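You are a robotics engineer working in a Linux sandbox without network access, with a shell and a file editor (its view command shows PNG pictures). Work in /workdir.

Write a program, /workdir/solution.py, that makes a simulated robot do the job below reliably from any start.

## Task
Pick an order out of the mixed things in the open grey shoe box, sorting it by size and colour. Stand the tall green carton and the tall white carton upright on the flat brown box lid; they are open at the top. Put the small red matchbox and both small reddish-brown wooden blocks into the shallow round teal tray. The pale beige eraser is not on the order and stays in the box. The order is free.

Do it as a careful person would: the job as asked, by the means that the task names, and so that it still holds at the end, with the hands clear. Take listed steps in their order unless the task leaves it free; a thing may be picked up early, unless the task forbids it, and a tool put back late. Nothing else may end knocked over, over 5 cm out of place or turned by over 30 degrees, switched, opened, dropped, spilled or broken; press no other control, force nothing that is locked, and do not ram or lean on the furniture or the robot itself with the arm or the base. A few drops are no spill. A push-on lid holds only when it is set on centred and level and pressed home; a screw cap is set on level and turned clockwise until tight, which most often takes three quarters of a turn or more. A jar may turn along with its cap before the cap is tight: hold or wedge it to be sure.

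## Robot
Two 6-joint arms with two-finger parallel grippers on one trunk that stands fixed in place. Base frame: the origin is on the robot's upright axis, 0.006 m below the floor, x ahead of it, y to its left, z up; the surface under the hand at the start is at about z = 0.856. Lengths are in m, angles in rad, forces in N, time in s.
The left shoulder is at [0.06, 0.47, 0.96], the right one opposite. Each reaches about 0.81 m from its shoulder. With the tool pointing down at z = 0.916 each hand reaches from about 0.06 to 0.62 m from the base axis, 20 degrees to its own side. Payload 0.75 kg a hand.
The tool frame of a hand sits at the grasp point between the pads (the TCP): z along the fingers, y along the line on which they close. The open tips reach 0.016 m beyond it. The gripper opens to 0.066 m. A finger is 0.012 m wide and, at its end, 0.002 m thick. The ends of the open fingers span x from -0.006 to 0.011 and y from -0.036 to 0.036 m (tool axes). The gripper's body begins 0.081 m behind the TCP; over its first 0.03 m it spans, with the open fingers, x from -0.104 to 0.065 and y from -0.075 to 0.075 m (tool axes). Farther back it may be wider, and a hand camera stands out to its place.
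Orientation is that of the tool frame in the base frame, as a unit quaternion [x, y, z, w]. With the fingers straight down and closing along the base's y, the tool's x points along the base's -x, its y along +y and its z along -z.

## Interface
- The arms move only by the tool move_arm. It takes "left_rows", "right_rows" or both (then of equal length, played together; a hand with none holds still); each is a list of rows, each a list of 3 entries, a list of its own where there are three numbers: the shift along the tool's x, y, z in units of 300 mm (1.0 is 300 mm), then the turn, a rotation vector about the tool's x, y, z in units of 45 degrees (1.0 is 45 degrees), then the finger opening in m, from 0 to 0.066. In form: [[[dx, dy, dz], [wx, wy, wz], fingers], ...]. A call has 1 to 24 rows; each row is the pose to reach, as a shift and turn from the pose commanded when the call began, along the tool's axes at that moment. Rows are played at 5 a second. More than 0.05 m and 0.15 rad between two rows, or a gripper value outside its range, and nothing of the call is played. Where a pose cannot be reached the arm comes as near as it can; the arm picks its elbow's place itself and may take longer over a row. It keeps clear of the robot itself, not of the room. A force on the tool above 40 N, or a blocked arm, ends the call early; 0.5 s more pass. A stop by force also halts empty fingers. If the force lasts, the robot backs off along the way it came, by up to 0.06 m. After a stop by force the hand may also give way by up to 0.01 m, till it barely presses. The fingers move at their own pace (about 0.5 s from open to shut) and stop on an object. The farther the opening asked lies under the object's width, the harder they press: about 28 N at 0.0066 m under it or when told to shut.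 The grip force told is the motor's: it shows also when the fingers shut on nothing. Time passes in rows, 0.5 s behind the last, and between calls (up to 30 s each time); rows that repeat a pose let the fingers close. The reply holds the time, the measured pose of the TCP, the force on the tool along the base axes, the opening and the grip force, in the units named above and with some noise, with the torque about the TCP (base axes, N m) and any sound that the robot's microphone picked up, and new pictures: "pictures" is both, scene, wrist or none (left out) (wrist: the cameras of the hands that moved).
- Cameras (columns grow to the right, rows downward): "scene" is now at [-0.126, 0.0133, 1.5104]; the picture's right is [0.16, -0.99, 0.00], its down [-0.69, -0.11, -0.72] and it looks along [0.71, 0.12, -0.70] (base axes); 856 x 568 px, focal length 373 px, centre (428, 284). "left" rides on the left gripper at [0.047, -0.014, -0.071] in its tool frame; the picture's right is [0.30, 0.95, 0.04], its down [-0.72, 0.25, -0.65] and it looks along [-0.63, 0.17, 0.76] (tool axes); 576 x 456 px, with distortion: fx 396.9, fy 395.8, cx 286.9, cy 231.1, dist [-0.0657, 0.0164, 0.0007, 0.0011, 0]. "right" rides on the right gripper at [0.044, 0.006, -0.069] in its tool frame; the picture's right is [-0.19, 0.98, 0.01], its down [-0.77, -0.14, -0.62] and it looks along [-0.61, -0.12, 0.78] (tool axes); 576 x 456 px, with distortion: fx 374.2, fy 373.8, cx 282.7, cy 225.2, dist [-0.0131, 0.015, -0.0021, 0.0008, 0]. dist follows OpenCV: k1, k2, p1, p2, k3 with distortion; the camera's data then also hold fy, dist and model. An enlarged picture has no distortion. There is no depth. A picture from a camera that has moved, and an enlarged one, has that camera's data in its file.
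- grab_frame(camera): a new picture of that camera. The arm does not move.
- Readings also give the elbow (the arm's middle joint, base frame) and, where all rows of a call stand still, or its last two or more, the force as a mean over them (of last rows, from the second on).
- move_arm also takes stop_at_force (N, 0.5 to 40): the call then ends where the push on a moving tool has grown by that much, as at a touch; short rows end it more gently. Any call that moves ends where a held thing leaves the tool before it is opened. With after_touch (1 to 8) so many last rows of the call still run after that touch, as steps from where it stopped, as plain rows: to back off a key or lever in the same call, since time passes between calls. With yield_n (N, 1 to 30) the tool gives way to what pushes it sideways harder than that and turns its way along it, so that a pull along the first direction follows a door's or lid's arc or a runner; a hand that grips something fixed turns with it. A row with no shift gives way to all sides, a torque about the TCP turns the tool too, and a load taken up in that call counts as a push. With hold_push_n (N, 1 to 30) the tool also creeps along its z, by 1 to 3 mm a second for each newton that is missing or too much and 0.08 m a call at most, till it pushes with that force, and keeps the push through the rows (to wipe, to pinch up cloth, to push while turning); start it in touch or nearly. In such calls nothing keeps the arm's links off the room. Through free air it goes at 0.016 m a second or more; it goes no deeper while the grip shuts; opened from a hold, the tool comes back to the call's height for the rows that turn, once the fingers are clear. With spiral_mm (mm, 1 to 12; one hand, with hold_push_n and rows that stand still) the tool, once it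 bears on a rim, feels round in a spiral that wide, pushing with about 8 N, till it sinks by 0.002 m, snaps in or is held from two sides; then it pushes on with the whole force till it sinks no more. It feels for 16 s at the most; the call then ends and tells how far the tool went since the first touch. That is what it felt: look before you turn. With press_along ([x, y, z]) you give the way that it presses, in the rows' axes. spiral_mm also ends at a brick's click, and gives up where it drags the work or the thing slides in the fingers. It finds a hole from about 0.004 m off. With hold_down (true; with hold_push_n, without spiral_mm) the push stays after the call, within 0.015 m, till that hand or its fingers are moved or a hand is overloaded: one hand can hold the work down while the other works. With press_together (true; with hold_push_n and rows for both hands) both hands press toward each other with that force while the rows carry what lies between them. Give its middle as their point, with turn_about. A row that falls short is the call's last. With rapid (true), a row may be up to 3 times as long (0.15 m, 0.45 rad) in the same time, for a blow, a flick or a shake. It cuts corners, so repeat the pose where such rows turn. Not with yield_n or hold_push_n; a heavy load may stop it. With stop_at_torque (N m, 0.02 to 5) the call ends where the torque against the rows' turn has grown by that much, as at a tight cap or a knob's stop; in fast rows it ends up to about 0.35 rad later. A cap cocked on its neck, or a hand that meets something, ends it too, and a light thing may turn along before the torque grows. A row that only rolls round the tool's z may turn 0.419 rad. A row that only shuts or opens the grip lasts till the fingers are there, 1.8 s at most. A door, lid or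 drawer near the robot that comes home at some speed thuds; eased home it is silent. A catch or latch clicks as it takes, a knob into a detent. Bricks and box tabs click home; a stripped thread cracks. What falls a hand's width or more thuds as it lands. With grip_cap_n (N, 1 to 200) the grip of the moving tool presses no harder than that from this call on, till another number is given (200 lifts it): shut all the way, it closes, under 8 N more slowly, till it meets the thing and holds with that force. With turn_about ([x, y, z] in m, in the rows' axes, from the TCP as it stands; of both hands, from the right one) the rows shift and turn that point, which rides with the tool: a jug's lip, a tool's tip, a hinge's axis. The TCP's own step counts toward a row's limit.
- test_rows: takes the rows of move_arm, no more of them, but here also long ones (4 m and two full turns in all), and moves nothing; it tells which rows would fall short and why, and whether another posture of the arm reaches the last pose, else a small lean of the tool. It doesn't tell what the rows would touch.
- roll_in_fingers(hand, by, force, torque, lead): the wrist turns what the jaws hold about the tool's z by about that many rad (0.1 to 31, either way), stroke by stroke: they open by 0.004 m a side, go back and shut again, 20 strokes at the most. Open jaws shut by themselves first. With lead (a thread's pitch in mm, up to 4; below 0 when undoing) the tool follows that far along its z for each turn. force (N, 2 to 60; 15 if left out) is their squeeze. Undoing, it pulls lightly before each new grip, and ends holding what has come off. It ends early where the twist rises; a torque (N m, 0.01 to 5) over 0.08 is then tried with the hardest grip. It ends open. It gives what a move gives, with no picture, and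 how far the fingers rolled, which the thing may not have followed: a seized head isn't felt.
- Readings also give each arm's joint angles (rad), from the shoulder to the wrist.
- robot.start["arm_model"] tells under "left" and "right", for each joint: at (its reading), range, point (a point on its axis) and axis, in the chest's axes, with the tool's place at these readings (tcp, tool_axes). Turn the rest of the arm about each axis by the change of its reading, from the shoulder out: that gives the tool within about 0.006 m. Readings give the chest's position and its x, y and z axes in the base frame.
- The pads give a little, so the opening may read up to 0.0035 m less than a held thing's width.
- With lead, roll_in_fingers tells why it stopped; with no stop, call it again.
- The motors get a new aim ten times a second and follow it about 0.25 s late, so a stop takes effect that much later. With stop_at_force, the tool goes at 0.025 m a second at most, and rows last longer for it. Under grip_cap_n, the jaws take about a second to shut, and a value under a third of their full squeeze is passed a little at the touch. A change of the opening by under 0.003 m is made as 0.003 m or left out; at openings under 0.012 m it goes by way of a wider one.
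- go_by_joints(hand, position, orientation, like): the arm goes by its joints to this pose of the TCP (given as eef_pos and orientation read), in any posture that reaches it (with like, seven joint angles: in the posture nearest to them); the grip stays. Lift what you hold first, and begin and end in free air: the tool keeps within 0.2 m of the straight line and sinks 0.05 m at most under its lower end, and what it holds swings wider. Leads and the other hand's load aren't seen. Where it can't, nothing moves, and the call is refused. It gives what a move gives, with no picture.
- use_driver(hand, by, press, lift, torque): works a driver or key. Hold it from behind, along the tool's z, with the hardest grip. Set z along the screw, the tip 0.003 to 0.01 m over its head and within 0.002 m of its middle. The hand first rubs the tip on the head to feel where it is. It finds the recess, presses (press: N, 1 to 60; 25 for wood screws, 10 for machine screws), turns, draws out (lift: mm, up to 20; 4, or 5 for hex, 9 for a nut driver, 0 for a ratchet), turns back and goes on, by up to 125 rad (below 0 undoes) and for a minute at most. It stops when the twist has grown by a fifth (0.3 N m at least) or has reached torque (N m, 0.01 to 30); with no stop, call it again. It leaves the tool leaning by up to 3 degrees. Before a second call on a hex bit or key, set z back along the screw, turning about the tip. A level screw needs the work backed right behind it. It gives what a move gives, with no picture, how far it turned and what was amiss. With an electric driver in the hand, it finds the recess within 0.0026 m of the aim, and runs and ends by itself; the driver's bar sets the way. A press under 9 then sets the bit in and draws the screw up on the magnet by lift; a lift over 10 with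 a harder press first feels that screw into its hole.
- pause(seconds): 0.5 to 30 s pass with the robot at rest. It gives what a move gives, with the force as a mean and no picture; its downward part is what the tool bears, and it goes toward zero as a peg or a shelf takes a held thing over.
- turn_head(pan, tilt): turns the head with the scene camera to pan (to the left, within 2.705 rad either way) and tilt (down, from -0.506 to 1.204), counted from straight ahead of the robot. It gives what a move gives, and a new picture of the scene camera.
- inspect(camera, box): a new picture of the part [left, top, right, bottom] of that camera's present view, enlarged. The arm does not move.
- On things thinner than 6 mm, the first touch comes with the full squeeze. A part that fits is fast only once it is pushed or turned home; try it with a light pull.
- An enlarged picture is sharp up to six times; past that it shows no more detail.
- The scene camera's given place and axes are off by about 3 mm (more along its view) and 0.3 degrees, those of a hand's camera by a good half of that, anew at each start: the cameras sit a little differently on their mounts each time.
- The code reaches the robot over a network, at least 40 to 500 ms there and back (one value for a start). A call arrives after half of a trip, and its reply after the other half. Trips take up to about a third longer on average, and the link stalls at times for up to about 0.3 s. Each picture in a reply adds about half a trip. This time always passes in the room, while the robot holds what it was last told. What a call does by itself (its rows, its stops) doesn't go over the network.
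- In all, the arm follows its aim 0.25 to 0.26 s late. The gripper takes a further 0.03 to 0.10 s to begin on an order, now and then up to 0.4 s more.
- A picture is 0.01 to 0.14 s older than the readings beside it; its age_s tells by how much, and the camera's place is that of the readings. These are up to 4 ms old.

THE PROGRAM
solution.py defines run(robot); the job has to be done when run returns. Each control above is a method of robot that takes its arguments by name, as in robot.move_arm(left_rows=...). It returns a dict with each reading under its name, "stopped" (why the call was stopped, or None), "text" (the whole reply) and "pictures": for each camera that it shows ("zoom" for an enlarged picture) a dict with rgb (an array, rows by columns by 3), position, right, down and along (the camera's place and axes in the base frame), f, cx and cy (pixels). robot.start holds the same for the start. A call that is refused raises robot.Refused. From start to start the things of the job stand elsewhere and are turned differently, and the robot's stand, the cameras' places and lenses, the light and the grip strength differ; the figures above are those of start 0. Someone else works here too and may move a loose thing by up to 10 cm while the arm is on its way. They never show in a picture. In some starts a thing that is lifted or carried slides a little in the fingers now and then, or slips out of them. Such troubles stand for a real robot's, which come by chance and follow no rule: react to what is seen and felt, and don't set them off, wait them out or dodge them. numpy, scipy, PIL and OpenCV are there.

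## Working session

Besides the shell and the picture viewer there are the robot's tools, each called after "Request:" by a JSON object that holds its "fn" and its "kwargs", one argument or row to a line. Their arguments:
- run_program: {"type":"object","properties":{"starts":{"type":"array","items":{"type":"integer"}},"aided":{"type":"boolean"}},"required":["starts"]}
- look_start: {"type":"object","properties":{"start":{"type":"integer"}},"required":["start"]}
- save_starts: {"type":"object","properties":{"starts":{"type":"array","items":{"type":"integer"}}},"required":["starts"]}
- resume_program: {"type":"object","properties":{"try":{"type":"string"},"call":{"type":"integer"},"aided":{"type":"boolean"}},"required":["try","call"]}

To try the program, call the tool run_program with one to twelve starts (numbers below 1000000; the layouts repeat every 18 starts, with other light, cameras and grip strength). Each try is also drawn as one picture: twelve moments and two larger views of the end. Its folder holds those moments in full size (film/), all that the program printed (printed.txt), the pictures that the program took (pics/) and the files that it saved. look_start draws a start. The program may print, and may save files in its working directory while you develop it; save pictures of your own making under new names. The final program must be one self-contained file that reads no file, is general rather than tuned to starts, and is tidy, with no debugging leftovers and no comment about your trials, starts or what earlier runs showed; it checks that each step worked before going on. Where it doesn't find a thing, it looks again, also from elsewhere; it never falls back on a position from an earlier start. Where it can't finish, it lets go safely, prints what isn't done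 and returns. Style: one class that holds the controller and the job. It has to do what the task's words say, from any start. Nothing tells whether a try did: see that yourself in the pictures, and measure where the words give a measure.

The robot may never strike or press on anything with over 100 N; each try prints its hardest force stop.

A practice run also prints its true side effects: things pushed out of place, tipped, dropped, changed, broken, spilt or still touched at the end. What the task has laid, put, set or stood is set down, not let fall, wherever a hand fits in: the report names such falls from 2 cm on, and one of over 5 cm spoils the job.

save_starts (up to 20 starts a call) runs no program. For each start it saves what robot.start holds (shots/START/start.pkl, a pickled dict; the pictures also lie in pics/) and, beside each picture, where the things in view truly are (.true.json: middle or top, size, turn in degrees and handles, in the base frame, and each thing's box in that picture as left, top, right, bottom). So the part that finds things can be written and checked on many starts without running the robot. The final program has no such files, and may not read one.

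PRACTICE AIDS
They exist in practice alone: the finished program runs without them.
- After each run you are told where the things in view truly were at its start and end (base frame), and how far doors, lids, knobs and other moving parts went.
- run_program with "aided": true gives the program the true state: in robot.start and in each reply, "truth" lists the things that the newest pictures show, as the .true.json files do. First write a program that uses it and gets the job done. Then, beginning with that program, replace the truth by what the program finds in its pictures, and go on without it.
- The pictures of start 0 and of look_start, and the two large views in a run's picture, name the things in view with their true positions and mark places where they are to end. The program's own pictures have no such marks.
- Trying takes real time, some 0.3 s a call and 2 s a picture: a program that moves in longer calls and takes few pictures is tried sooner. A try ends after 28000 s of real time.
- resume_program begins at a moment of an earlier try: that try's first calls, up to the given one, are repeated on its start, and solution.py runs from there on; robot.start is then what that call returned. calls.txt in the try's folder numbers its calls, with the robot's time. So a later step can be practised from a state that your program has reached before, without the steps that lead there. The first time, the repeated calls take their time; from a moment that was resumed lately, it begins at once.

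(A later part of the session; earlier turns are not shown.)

```bash
cd /workdir && sed -n 222,262p src/f_job.py && cat src/e_plan.py
```

```text
    # ------------------------------------------------------------ finding the things

    def nearest_hand(self, name):
        return min(SIDE, key=lambda hand: norm(SHOULDER[hand] - self.things[name].position))

    def places_on(self, name, thing):
        """The places where a thing can stand in the box, on the lid or in the tray."""
        holder = self.things[name]
        level = holder.size[2] if name == "lid" else FLOOR
        places = places_around(holder.position + level * UP, (0.2, 0.2), thing)
        return places[margin(holder, places) > 0.35 * thing.size.min()]

    def places_on_table(self, thing, reach):
        """The free places of the table around the spot where something was last held."""
        places = places_around(np.r_[self.last_held_at[:2], self.things["box"].position[2]], reach, thing)
        return places[np.all([margin(self.things[name], places) < -0.005 for name in HOLDERS], axis=0)]

    def survey(self, pan, tilt):
        """Finds the box, the lid, the tray and the cartons with the scene camera."""
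        self.scene = make_view(self.call("turn_head", pan=pan, tilt=tilt)["pictures"]["scene"])
        box = new_thing("box", [0.42, 0, 0.85])
        box = find(self.scene, box, places_around(box.position, (0.22, 0.5), box), [], doubt=(0.012, 0, 0))
        close = self.scene_view(corners(box) + 0.04 * UP, 0.07)
        found = [refine([close], box, [], (0.005, 0, 0))]
        for name in ("lid", "tray"):
            thing = new_thing(name, found[0].position)
            thing = find(self.scene, thing, places_around(thing.position, (0.22, 0.7), thing), found)
            found.append(refine([self.scene_view(corners(thing), 0.08)], thing, found))
        for thing in found:
            if thing.match < SEEN:
                raise RuntimeError(f"the {thing.name} is not found")
        self.things = dict(zip(HOLDERS, found))
        self.last_held_at = (self.things["box"].position + self.things["tray"].position) / 2
        for name in CARTONS:
            carton = new_thing(name, box.position)
            self.things[name] = find(close, carton, self.places_on("box", carton), self.others(), doubt=CARTON_DOUBT)

    def measure_cartons(self):
        """Fits the cartons to the scene camera's view and a hand's views together, which tells their heights."""
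        views = [self.scene_view(corners(self.things["box"]) + 0.04 * UP, 0.07)]
# ---------------------------------------------------------------- planning

PINCH = np.array([0.003, 0.0, 0.01])
EASY_REACH, LOADED_REACH = 0.556, 0.53
LIFTING_LEVER = 0.57
HEADROOM = 0.032
TOO_COSTLY = 16.0
TWISTS = np.radians(np.arange(-135, 136, 15))


def frame_points(low, high, spacing):
    """Points along the edges of a cuboid and over its face at the high z."""
    points = grid(*[np.linspace(a, b, int(np.ceil((b - a) / spacing)) + 1) for a, b in zip(low, high)])
    outermost = np.isclose(points, low) | np.isclose(points, high)
    return points[(outermost.sum(1) > 1) | np.isclose(points[:, 2], high[2])]


def finger_points(opening):
    """Points on the tapering part of the finger on the tool's +y side."""
    back, across, outer = grid(np.linspace(0, 1, 9), (-1, 0, 1), (0, 1)).T
    return np.c_[0.003 * (1 - back) + across * (0.006 + 0.027 * back),
                 opening / 2 + 0.002 * back + outer * (0.003 + 0.024 * back), 0.016 - 0.063 * back]


def mask_fingers(camera, opening):
    """Takes the fingers out of the usable part of a view that is given in the tool's frame."""
    for side in (1, -1):
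        camera.usable[silhouette(camera, finger_points(opening) * [1, side, 1], 8)] = 0


def hand_points(hand, opening):
    """Points on the fingers with their slides, and on the gripper's body, in the tool's frame."""
    finger = np.r_[finger_points(opening), frame_points([-0.024, opening / 2 + 0.004, -0.073],
                                                        [0.024, opening / 2 + 0.029, -0.055], 0.016)]
    rail = frame_points([-0.028, -0.075, -0.098], [0.025, 0.075, -0.073], 0.015)
    camera = frame_points([0.043, -0.012, -0.09], [0.067, 0.012, -0.068], 0.0125) + [0, 0.015 * SIDE[hand], 0]
    bracket = frame_points([-0.104, -0.022, -0.137], [-0.03, 0.022, -0.096], 0.015)
    wrist = frame_points([-0.04, -0.04, -0.22], [0.04, 0.04, -0.135], 0.03)
    return np.r_[finger, finger * [1, -1, 1]], np.r_[rail, camera, bracket, wrist]


def clutter_behind(holder):
    """A cuboid that stands for whatever is on the table behind the box, the lid or the tray."""
    extent = np.ptp(corners(holder), axis=0) / 2
    return holder.position + [extent[0] + 0.17, 0, 0.075], np.eye(3), np.array([0.15, extent[1], 0.075])


def shortfall(value, limit, ample):
    """A cost that is nil for an ample value, 2 at the limit and grows steeply beyond it."""
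    lack = np.maximum((ample - value) / (ample - limit), 0)
    return 2 * lack ** 2 + 30 * np.maximum(lack - 1, 0)


def strain(hand, positions, axes):
    """Cost of tool poses that bring the arm near full stretch, or a joint near its end."""
    _, shoulder, elbow, roll, pitch, twist = np.moveaxis(inverse(hand, positions, axes), -1, 0)
    return (shortfall(elbow, 0.72, 0.95) + shortfall(elbow, 2.9, 2.6) + shortfall(shoulder, 1.15, 1.0)
            + shortfall(abs(roll), 2.2, 1.6) + shortfall(pitch, 2.1, 1.95) + shortfall(pitch, 0.2, 0.45)
            + shortfall(abs(twist), 2.9, 2.75))


def lever(hand, positions, axes):
    """How far out from the shoulder the weight of an arm and a carton hangs, for these tool poses."""
    return norm((positions - 0.25 * WRIST_TO_TCP * axes[..., 2] - SHOULDER[hand])[..., :2])


def effort(grasp, positions, axes, may_slide):
    """Cost of paths that take a carton far out, above all where the shoulder has to raise it."""
    joints, levers = inverse(grasp.hand, positions, axes), lever(grasp.hand, positions, axes)
    raised_at = (levers[..., :-1] * (np.diff(joints[..., 1]) < -0.003)).max(-1)
    return (np.minimum(shortfall(raised_at, grasp.strength, grasp.strength - 0.025), 4 if may_slide else np.inf)
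            + shortfall(levers.max(-1), 0.608, 0.56) + shortfall(joints[..., 2].min(-1), 1.0, 1.2))


def eased(hand, positions, axes, pivots, most, reach=EASY_REACH):
    """Tool poses leant about the pivots toward the shoulder, as far as reach asks and `most` allows."""
    out, wrist = pivots - SHOULDER[hand], positions - WRIST_TO_TCP * axes[..., 2] - pivots
    hinge = unit(np.cross(out, UP))
    along, across = (out * wrist).sum(-1), (out * np.cross(wrist, hinge)).sum(-1)
    wanted = (reach ** 2 - norm(out) ** 2 - norm(wrist) ** 2) / 2 / np.hypot(along, across)
    lean = np.clip(np.arccos(np.clip(wanted, -1, 1)) - np.arctan2(across, along) % (2 * np.pi), 0, most)
    turns = spin(hinge * lean[..., None])
    return pivots + (turns @ (positions - pivots)[..., None])[..., 0], turns @ axes


def rise(hand, position, axes, height):
    """Poses of the tool on its way straight up to a height."""
    steps = np.linspace(0, max(height - position[2], 0), 7)
    positions = position + steps[:, None] * UP
    return eased(hand, positions, axes, positions, np.clip(8 * (steps - 0.01), 0, 1.2))


def swing(hand, start, end):
    """Poses of the tool while the joints turn evenly from one pose to another."""
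    return forward(hand, np.linspace(inverse(hand, *start), inverse(hand, *end), 18))


def route(hand, start, end, opening, cuboids):
    """Poses that take an empty hand up, across and down, no higher than the obstacles call for."""
    cloud, routes = np.concatenate(hand_points(hand, opening)), []
    for height in np.arange(min(start[0][2], end[0][2]), max(start[0][2], end[0][2], 1.2) + 0.03, 0.03):
        up, down = rise(hand, *start, height), rise(hand, *end, height)
        across = swing(hand, (up[0][-1], up[1][-1]), (down[0][-1], down[1][-1]))
        poses = [np.concatenate([first, second, third[::-1]]) for first, second, third in zip(up, across, down)]
        room = gaps(carry(cloud, *poses), cuboids).min(-1)
        away = [norm(carry(cloud[::20], *poses) - carry(cloud[::20], *pose)).max(-1) for pose in (start, end)]
        wanted = np.minimum(0.03, np.minimum(room[0] + 0.1 * away[0], room[-1] + 0.1 * away[1]))
        routes.append((shortfall((room - wanted).min(), -0.015, 0) + strain(hand, *poses).max() + height, poses))
    return min(routes, key=lambda entry: entry[0])[1]


def share_seen(camera, positions, axes, points):
    """Share of the points that a hand's camera has in its picture, for each of these tool poses."""
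    return shows(camera, (points - positions[:, None]) @ axes).mean(-1)


def pose_gaps(positions, axes, pose):
    """How far tool poses are from another one, a turn counted at the fingers' length."""
    return norm(positions - pose[0]) + 0.06 * norm(spin_vector(axes @ pose[1].T))


def outlook(arm, points, distance, cuboids, earlier):
    """A tool pose from which an arm's camera looks down on the points, unlike the earlier poses."""
    hand, camera = arm.hand, arm.camera
    forth, aside, roll = grid((-0.2, 0, 0.2, 0.4), (-0.4, -0.2, 0, 0.2, 0.4), np.arange(24) * np.pi / 12).T
    looking = turn("YXZ", -forth, aside, roll) @ DOWN
    axes = looking @ camera.axes.T
    positions = points.mean(0) - distance * looking[..., 2] - axes @ camera.eye
    way = abs(inverse(hand, positions, axes) - inverse(hand, *arm.command)).max(-1)
    costs = (strain(hand, positions, axes) + 6 * (1 - share_seen(camera, positions, axes, points))
             + 3 * (forth ** 2 + aside ** 2) + 0.15 * way
             + sum(shortfall(pose_gaps(positions, axes, pose), 0.04, 0.18) for pose in earlier))
    best = np.argsort(costs)[:60]
    room = gaps(carry(np.concatenate(hand_points(hand, OPEN)), positions[best], axes[best]), cuboids).min(-1)
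    best = best[np.argmin(costs[best] + shortfall(room, 0.025, 0.05))]
    return positions[best], axes[best]


def carton_grasps(carton):
    """Grasps across a carton, over its middle, with the hand's camera looking down."""
    way, tilt, depth, aside = grid((0, np.pi), np.radians(np.arange(-6, 80, 6)),
                                   (0.031, 0.037, 0.044, 0.052), (-1, 0, 1)).T
    axes = turn("XZY", -0.05 * aside, way, tilt) @ DOWN
    play = (OPEN - carton.size[1]) / 2
    offsets = np.c_[0 * aside, 0.5 * play * aside, carton.size[2] - depth] - axes @ PINCH
    costs = 0.4 * tilt ** 2 + shortfall(depth, 0.022, 0.052) + 0.8 * abs(aside)
    return [Record(offset=offsets, axes=axes, cost=costs, opening=OPEN, width=carton.size[1])]


def small_grasps(thing):
    """Grasps across a small thing and along it, with the finger tips down on the ground."""
    way, skew, tilt, roll = np.radians(grid((0, 180), range(-20, 21, 10), range(-48, 49, 8), range(-20, 21, 5))).T
    families = []
    for (quarter, width), spare in itertools.product(enumerate(thing.size[1::-1]), (0.013, 0.022)):
        opening = min(width + spare, OPEN)
        axes = turn("ZXY", quarter * np.pi / 2 + way + skew, roll, tilt) @ DOWN
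        offsets = -axes @ PINCH * [1, 1, 0]
        offsets[:, 2] = abs(axes[:, 2]) @ [0.006, opening / 2, 0.016] - 0.003 * axes[:, 2, 0]
        play = opening * np.cos(skew) * np.cos(roll) - 0.012 * abs(np.sin(skew)) - width
        bite = thing.size[2] - (opening + width) / 2 * abs(np.sin(roll))
        costs = (6 * skew ** 2 + 0.8 * tilt ** 2 + 5 * roll ** 2
                 + shortfall(play, 0.005, 0.02) + shortfall(bite, 0.004, 0.012))
        families.append(Record(offset=offsets, axes=axes, cost=costs, opening=opening, width=width))
    return families


def grasp_pose(thing, grasp):
    return thing.position + (thing.axes @ grasp.offset[..., None])[..., 0], thing.axes @ grasp.axes


def way_in(thing, grasp):
    """Seven tool poses, from where the hand hovers over a thing down to the grasp."""
    position, axes = grasp_pose(thing, grasp)
    positions = carry(np.linspace(1, 0, 7)[:, None] * grasp.back, position, thing.axes)
    above = positions[..., 2] - thing.position[..., None, 2] - thing.size[2]
    return eased(grasp.hand, positions, axes[..., None, :, :], positions, np.clip(5 * (above - 0.005), 0, 0.3))


def best_grasps(arm, thing, cuboids, count=24):
    """The grasps of a thing that leave an arm most reach and room, each with its way in."""
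    hand, camera, grasps = arm.hand, arm.camera, []
    for family in carton_grasps(thing) if thing.name in CARTONS else small_grasps(thing):
        fingers, body = hand_points(hand, family.opening)

        def crowding(positions, axes):
            room = np.minimum(gaps(carry(fingers, positions, axes), cuboids).min(-1),
                              gaps(carry(body, positions, axes), cuboids + solids(thing)).min(-1) - 0.002)
            return shortfall(room, 0.001, 0.012)

        positions, axes = grasp_pose(thing, family)
        family.cost += sum(shortfall(pose_gaps(positions, axes, pose), -0.01, 0.03) for pose in arm.failed_grasps)
        costs = family.cost + strain(hand, positions, axes)
        likely = np.flatnonzero(costs < 5)
        likely = likely[np.argsort(costs[likely] + crowding(positions[likely], axes[likely]))]
        distinct = np.sort(np.unique(axes[likely].round(3), axis=0, return_index=True)[1])
        for index in likely[distinct[:count]]:
            offset, axes = family.offset[index], family.axes[index]
            ways = []
            for slant in (0, 0.5, 1):
                back = unit((1 - slant) * (UP - axes[2, 1] * axes[:, 1]) - slant * axes[:, 2])
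                back *= min((thing.size[2] + 0.052 - offset[2]) / back[2], 0.16)
                grasp = changed(family, hand=hand, strength=arm.strength, offset=offset, axes=axes, back=back)
                poses = way_in(thing, grasp)
                seen = share_seen(camera, *poses, points_of(thing, grid((-0.5, 0, 0.5), (-0.5, 0, 0.5), [1])))
                grasp.cost = (family.cost[index] + strain(hand, *poses).max() + crowding(*poses).max()
                              + shortfall(seen[0], 0.3, 1))
                ways.append(grasp)
            grasps.append(cheapest(ways))
    return sorted(grasps, key=lambda grasp: grasp.cost)[:count]


def cheapest(choices):
    return min(choices, key=lambda choice: choice.cost, default=Record(cost=np.inf))


# A carrying path has six poses on the way up, seven on the way across and six on the way down.
WAY_UP, WAY_ACROSS, WAY_DOWN = slice(0, 6), slice(5, 14), slice(13, 18)
PROGRESS = np.r_[np.zeros(5), np.linspace(0, 1, 9), np.ones(5)]
LIFTED = np.r_[np.linspace(0, 1, 6), np.ones(7), np.linspace(1, 0, 6)]


def carrying_path(thing, grasp, place, twist, height):
    """Tool poses that carry a thing at a height to a place, or to each of many, and turn it by `twist`."""
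    feet = thing.position + PROGRESS[:, None] * (place - thing.position)[..., None, :]
    feet[..., 2] += LIFTED * (height - feet[..., 2])
    axes = turn("Z", yaw_of(thing) + PROGRESS * np.asarray(twist)[..., None])
    lean, reach = (0.35, LOADED_REACH) if thing.name in CARTONS else (0.9, EASY_REACH)
    ground = np.where(PROGRESS > 0, place[..., 2:], np.minimum(place[..., 2:], thing.position[2]))
    lean *= np.clip((feet[..., 2] - ground - 0.025) / 0.09, 0, 1)
    positions, axes = eased(grasp.hand, feet + axes @ grasp.offset, axes @ grasp.axes, feet, lean, reach)
    dip = abs((axes @ grasp.axes.T)[..., 2, :2]) @ thing.size[:2] / 2
    return positions + dip[..., None] * UP, axes


def plan_move(thing, grasps, holder, spots, spot_costs, height, cuboids, twists=TWISTS):
    """The cheapest way to carry a thing, with one of the grasps, to one of the spots on a holder."""
    index, twists = np.repeat(range(len(spots)), len(twists)), np.tile(twists, len(spots))
    places, basic = carry(spots[index], holder.position, holder.axes), spot_costs[index] + 0.08 * twists ** 2
    skin = frame_points(-thing.size / 2, thing.size / 2, thing.size.max() / 8) * [1, 1, -1] + thing.size[2] / 2 * UP
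    standing = turn("Z", yaw_of(thing) + twists)
    sides = carry(skin[skin[:, 2] > 0.005], places, standing)
    basic += shortfall(np.minimum(gaps(sides, cuboids), margin(holder, sides) - WALL).min(-1), 0.008, 0.025)
    shortlist = []
    for grasp in grasps:
        hand = grasp.hand
        positions, axes = carrying_path(thing, grasp, places, twists, height)
        leaving = way_in(changed(thing, position=places, axes=standing), grasp)
        costs = (grasp.cost + basic + np.maximum(strain(hand, positions, axes).max(1), strain(hand, *leaving).max(1))
                 + shortfall(abs(np.diff(inverse(hand, positions, axes), axis=1)).max((1, 2)), 1.0, 0.5))
        if thing.name in CARTONS:
            costs += effort(grasp, positions, axes, holder.name == "box")
        shortlist += [Record(thing=thing, grasp=grasp, holder=holder, place=places[at], twist=twists[at],
                             height=height, cost=costs[at]) for at in np.argsort(costs)[:40]]
    plans = []
    for plan in sorted(shortlist, key=lambda plan: plan.cost)[:200]:
        if plan.cost > min(cheapest(plans).cost - 0.1, TOO_COSTLY):
            break
        positions, axes = carrying_path(thing, plan.grasp, plan.place, plan.twist, height)
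        cloud = np.concatenate(hand_points(plan.grasp.hand, plan.grasp.opening))
        leaving = way_in(placed(plan), plan.grasp)
        room = gaps(np.r_[carry(cloud, positions[1:], axes[1:]), carry(cloud, *leaving)], cuboids).min()
        held = gaps(carry((skin - plan.grasp.offset) @ plan.grasp.axes, positions, axes), cuboids).min(-1)
        plan.cost += (shortfall(room, 0.001, 0.012) + shortfall(held[WAY_ACROSS][1:].min(), 0.006, 0.025)
                      + shortfall(held[WAY_UP].min() - min(held[0], 0.012), -0.011, 0))
        plans.append(plan)
    return cheapest(plans)


def placed(plan):
    """The thing of a plan as it will stand afterwards."""
    return changed(plan.thing, position=plan.place, axes=turn("Z", yaw_of(plan.thing) + plan.twist))


def obstacles(things):
    """Cuboids that a hand and its load keep clear of; a finger may brush a small thing."""
    cuboids = []
    for thing in things:
        if thing.name in HOLDERS:
            cuboids.append(clutter_behind(thing))
        if thing.name == "box" or thing.name in CARTONS:
            cuboids += solids(thing)
        elif thing.name not in HOLDERS:
            cuboids += solids(changed(thing, size=thing.size - [0.004, 0.004, 0]))
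    return cuboids


def plan_onto_lid(carton, grasps, box, lid, others):
    """The best way to stand a carton on the lid; the first one goes to the half far from the box."""
    half = np.sign(within(lid, box.position)[1])
    for other in others:
        if other.name in CARTONS and margin(lid, other.position) > 0:
            half = np.sign(within(lid, other.position)[1])
    spots = grid((-0.025, 0, 0.025), np.linspace(-0.085, 0.085, 7), [lid.size[2]])
    costs = (norm(spots[:, :2] - [0, -0.07 * half]) / 0.08) ** 2
    return plan_move(carton, grasps, lid, spots, costs, top_of(box) + HEADROOM, obstacles(others))


def plan_relays(thing, grasps, box, others, taker):
    """For each turn, the best way to shift a thing within the box toward the hand that is to take it on."""
    span, urge, lift = (0.117, 35, 0.016) if thing.name in CARTONS else (0.06, 2, HEADROOM)
    spots = grid((-0.032, -0.018, 0, 0.025), np.linspace(-span, span, 19), [FLOOR])
    distances = np.maximum(norm((spots - within(box, SHOULDER[taker]))[:, :2]), 0.53)
    costs = urge * (distances - distances.min())
    plans = [plan_move(thing, grasps, box, spots, costs, thing.position[2] + lift, obstacles(others), [twist])
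             for twist in TWISTS]
    return sorted((plan for plan in plans if plan.cost < TOO_COSTLY), key=lambda plan: plan.cost)


def plan_into_tray(thing, grasps, box, tray, others):
    """The best way to lay a small thing into the tray, at best on one of three spots around its middle."""
    radius, angle = grid((0.025, 0.042), np.arange(12) * np.pi / 6).T
    spots = np.c_[radius * np.cos(angle), radius * np.sin(angle), np.full(len(angle), FLOOR)] @ tray.axes
    costs = 60 * (0.042 - radius) + 0.6 * (1 - np.cos(3 * angle)) + 0.2 * (1 - np.cos(angle))
    return plan_move(thing, grasps, tray, spots, costs, top_of(box) + HEADROOM, obstacles(others))
```

```bash
cd /workdir && cat src/a_geom.py src/b_things.py
```

```text
"""Picks an order out of a shoe box: two cartons onto the lid, three small things into the tray.

Things are found by fitting their outlines to the edges in the pictures. The shoe box serves as
the landmark by which each hand camera corrects the pose that its arm reports. Grasps are chosen
from a grid of candidates by reach and by the room that is left around the hand.
"""
import contextlib
import itertools
from types import SimpleNamespace as Record

import cv2
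import numpy as np
from scipy.spatial.transform import Rotation

# ---------------------------------------------------------------- the arms

SIDE = {"left": -1, "right": 1}
SHOULDER = {hand: np.array([0.06, -0.47 * side, 0.96]) for hand, side in SIDE.items()}
UPPER_ARM, ELBOW_CRANK, FOREARM, WRIST_TO_TCP = 0.30585, 0.19595, 0.3, 0.19974
TOOL_IN_LINK = np.array([[0.0, 0, 1], [0, 1, 0], [-1, 0, 0]])
DOWN = np.diag([-1.0, 1, -1])
UP = np.array([0.0, 0, 1])
OPEN = 0.066


def turn(axes, *angles):
    """Rotation matrices for turns about the moving axes; the angles may be arrays."""
    angles = np.stack(np.broadcast_arrays(*angles), -1)
    flat = Rotation.from_euler(axes, angles.reshape(-1, len(axes))).as_matrix()
    return flat.reshape(angles.shape[:-1] + (3, 3))


def spin(vectors):
    """Rotation matrices for rotation vectors."""
    return Rotation.from_rotvec(vectors.reshape(-1, 3)).as_matrix().reshape(vectors.shape + (3,))


def spin_vector(matrix):
    return Rotation.from_matrix(matrix).as_rotvec()


def norm(vectors):
    return np.linalg.norm(vectors, axis=-1)


def unit(vectors):
    return vectors / np.maximum(norm(vectors), 1e-9)[..., None]


def carry(points, position, axes):
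    """Points of a frame in the base frame, for one pose of that frame or for many."""
    return points @ np.swapaxes(axes, -1, -2) + np.asarray(position)[..., None, :]


def forward(hand, joints):
    """Position and axes of the tool for one set of joint angles or many."""
    side = SIDE[hand]
    waist, shoulder, elbow, roll, pitch, twist = np.moveaxis(joints, -1, 0)
    upper_arm = turn("ZY", side * waist, shoulder + ELBOW_CRANK)
    forearm = turn("ZYX", side * waist, shoulder + elbow - np.pi / 2, side * roll)
    link = forearm @ turn("YX", pitch, side * twist)
    tcp = UPPER_ARM * upper_arm[..., 2] + FOREARM * forearm[..., 0] + WRIST_TO_TCP * link[..., 0]
    return SHOULDER[hand] + tcp, link @ TOOL_IN_LINK


def inverse(hand, position, axes):
    """Joint angles for one tool pose or many; beyond its reach the arm comes out straight."""
    side = SIDE[hand]
    wrist = position - WRIST_TO_TCP * axes[..., 2] - SHOULDER[hand]
    heading = np.arctan2(wrist[..., 1], wrist[..., 0])
    cosine = (norm(wrist) ** 2 - UPPER_ARM ** 2 - FOREARM ** 2) / (2 * UPPER_ARM * FOREARM)
    bend = np.arccos(np.clip(cosine, -1, 1))
    lean = (np.arctan2(norm(wrist[..., :2]), wrist[..., 2])
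            - np.arctan2(FOREARM * np.sin(bend), UPPER_ARM + FOREARM * np.cos(bend)))
    rest = np.swapaxes(turn("ZY", heading, lean + bend - np.pi / 2), -1, -2) @ axes @ TOOL_IN_LINK.T
    return np.stack([side * heading, lean - ELBOW_CRANK, bend + ELBOW_CRANK,
                     side * np.arctan2(rest[..., 1, 0], -rest[..., 2, 0]),
                     np.arccos(np.clip(rest[..., 0, 0], -1, 1)),
                     side * np.arctan2(rest[..., 0, 1], rest[..., 0, 2])], -1)


def error_slopes(hand, joints):
    """Shift and turn of the tool for an error in each joint's zero and in the place of the arm."""
    positions, axes = forward(hand, joints + np.r_[np.zeros((1, 6)), 1e-4 * np.eye(6)])
    steps = np.c_[positions[1:] - positions[0], spin_vector(axes[1:] @ axes[0].T)]
    return np.c_[steps.T / 1e-4, np.eye(6, 3)]


# ---------------------------------------------------------------- the things

HOLDERS = ("box", "lid", "tray")
CARTONS = ("green carton", "white carton")
SMALL, SMALL_COUNT = ("matchbox", "block"), 3
WALL, FLOOR = 0.003, 0.004
USUAL_SIZE = {
    "box": (0.2205, 0.3205, 0.12), "lid": (0.209, 0.309, 0.0355), "tray": (0.208, 0.208, 0.021),
    "green carton": (0.121, 0.056, 0.191), "white carton": (0.115, 0.0482, 0.17),
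    "matchbox": (0.053, 0.03, 0.014), "block": (0.05, 0.03, 0.02), "eraser": (0.055, 0.028, 0.02)}
# A carton bulges between its corners, and above its shoulder the flaps lean in toward the mouth.
CARTON_SHOULDER = (0.985, 0.937, 0.86)
CARTON_MOUTH = {"green carton": (0.92, 0.805, 1.015), "white carton": (0.88, 0.71, 1.012)}


def new_thing(name, position, yaw=0.0, size=None):
    """A thing with the middle of its foot at `position`."""
    return Record(name=name, position=np.array(position, float), axes=turn("Z", yaw),
                  size=np.array(USUAL_SIZE[name] if size is None else size, float), match=0.0)


def changed(record, **fields):
    return Record(**{**vars(record), **fields})


def yaw_of(thing):
    return np.arctan2(thing.axes[..., 1, 0], thing.axes[..., 0, 0])


def displacement(thing, other):
    """How far a thing lies from another pose of itself, a turn counted at its ends."""
    skew = 0 if thing.name == "tray" else abs(np.sin(yaw_of(thing) - yaw_of(other)))
    return norm(thing.position - other.position) + skew * thing.size[0] / 2


def ordered(things):
    """Those of the small things that are on the order."""
    return [thing for thing in things if thing.name in SMALL]


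def top_of(thing):
    return thing.position[2] + thing.size[2]


def within(thing, points):
    """Points in a thing's own frame."""
    return (points - thing.position) @ thing.axes


def grid(*ranges):
    return np.array(list(itertools.product(*ranges)), float)


def ring(along, across, height):
    return np.array([[along, across, 2 * height], [-along, across, 2 * height],
                     [-along, -across, 2 * height], [along, -across, 2 * height]]) / 2


def points_of(thing, shares):
    """Points that are given as shares of a thing's size, in the base frame."""
    return carry(shares * thing.size, thing.position, thing.axes)


def corners(thing):
    return points_of(thing, np.r_[ring(1, 1, 0), ring(1, 1, 1)])


def margin(holder, points):
    """How far points lie inside the outline of the box, the lid or the tray, seen from above."""
    local = within(holder, points)[..., :2]
    if holder.name == "tray":
        return holder.size[0] / 2 - norm(local)
    return (holder.size[:2] / 2 - abs(local)).min(-1)


def solids(*things):
    """The cuboids that make up things, each as middle, axes and half size."""
    cuboids = []
    for thing in things:
        length, width, height = thing.size
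        parts = [([0, 0, height / 2], thing.size)]
        if thing.name == "box":
            parts = [([way * (length - WALL) / 2, 0, height / 2], [WALL, width, height]) for way in (1, -1)]
            parts += [([0, way * (width - WALL) / 2, height / 2], [length, WALL, height]) for way in (1, -1)]
        elif thing.name == "tray":
            parts = []
        elif thing.name in CARTONS:
            parts = [([0, 0, 0.46 * height], thing.size * [1, 1, 0.92]),
                     ([0, 0, height / 2], thing.size * CARTON_MOUTH[thing.name])]
        cuboids += [(thing.position + thing.axes @ at, thing.axes, np.array(size) / 2) for at, size in parts]
    return cuboids


def gaps(points, cuboids):
    """Distance of each point from the nearest of the cuboids; below zero inside one."""
    result = np.ones(points.shape[:-1])
    for middle, axes, half in cuboids:
        x, y, z = np.moveaxis(abs((points - middle) @ axes) - half, -1, 0)
        outside = np.sqrt(np.maximum(x, 0) ** 2 + np.maximum(y, 0) ** 2 + np.maximum(z, 0) ** 2)
        result = np.minimum(result, outside + np.minimum(np.maximum(x, np.maximum(y, z)), 0))
    return result


def hidden(eye, points, cuboids):
    """Which points have one of the cuboids between them and the eye."""
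    result = np.zeros(len(points), bool)
    reach = 1 - 0.004 / norm(points - eye)
    for middle, axes, half in cuboids:
        start, run = (eye - middle) @ axes, (points - eye) @ axes + 1e-12
        near, far = np.sort([(-half + 0.0005 - start) / run, (half - 0.0005 - start) / run], axis=0)
        result |= np.maximum(near.max(-1), 0) < np.minimum(far.min(-1), reach)
    return result


def facing(thing, eye):
    """Which of the four sides of a thing are turned toward the eye."""
    x, y, _ = within(thing, eye) / thing.size
    return np.array([y, -x, -y, x]) > 0.5


def outline(thing, eye, count):
    """About `count` strokes along the edges that a thing shows: point pairs, as shares of its size."""
    size, seen = thing.size, facing(thing, eye)
    foot, shoulder, top, lines = ring(1, 1, 0), ring(1, 1, 1), ring(1, 1, 1), []
    if thing.name == "tray":
        angles = np.linspace(0, 2 * np.pi, count + 1)
        rim = np.c_[np.cos(angles) / 2, np.sin(angles) / 2, np.ones(count + 1)]
        rim[(rim * (within(thing, eye) / size - rim))[:, :2].sum(-1) > 0, 2] = 0.2
        lines = list(zip(rim, rim[1:]))
    else:
        if thing.name == "box":
            top -= np.sign(top) * WALL / size * np.c_[seen[[3, 1, 1, 3]], seen[[0, 0, 2, 2]], [0] * 4]
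            floor = ring(*(1 - 2 * WALL / size[:2]), FLOOR / size[2])
            lines += list(zip(floor, floor + 0.95 * UP)) + list(zip(floor, np.roll(floor, 1, axis=0)))
        elif thing.name in CARTONS:
            shoulder, top = ring(*CARTON_SHOULDER), ring(*CARTON_MOUTH[thing.name])
            foot = shoulder * [1, 1, 0]
        for side in range(4):
            lines.append((top[side], top[side - 3]))
            if seen[side]:
                lines.append((foot[side], foot[side - 3]))
            if seen[side] or seen[side - 1]:
                lines.append((foot[side], shoulder[side]))
    lengths = np.array([norm((end - start) * size) for start, end in lines])
    strokes = []
    for (start, end), number in zip(lines, np.maximum(1, np.rint(count * lengths / lengths.sum()))):
        shares = (np.arange(number)[:, None] + [0.5, 0.55]) / number
        strokes.append(start + (0.05 + 0.9 * shares.reshape(-1, 1)) * (end - start))
    return np.concatenate(strokes)


def patches(thing, eye):
    """Points at which a thing shows its own colour, as shares of its size."""
    steps = np.linspace(-0.4, 0.4, 5)
    top = grid(steps, steps, [1]) * ([0.8, 0.8, 0.2] if thing.name == "tray" else 1)
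    if thing.name not in ("box", "lid") + CARTONS:
        return top
    foot = ring(0.97, 0.92, 0) if thing.name in CARTONS else ring(1, 1, 0)
    heights = (0.82, 0.87, 0.92) if thing.name in CARTONS else (0.3, 0.6, 0.85)
    sides = [foot[side] + (0.5 + step) * (foot[side - 3] - foot[side]) + height * UP
             for side in np.flatnonzero(facing(thing, eye)) for step, height in grid(steps, heights)]
    return np.reshape(sides + list(top) * (thing.name == "lid"), (-1, 3))
```

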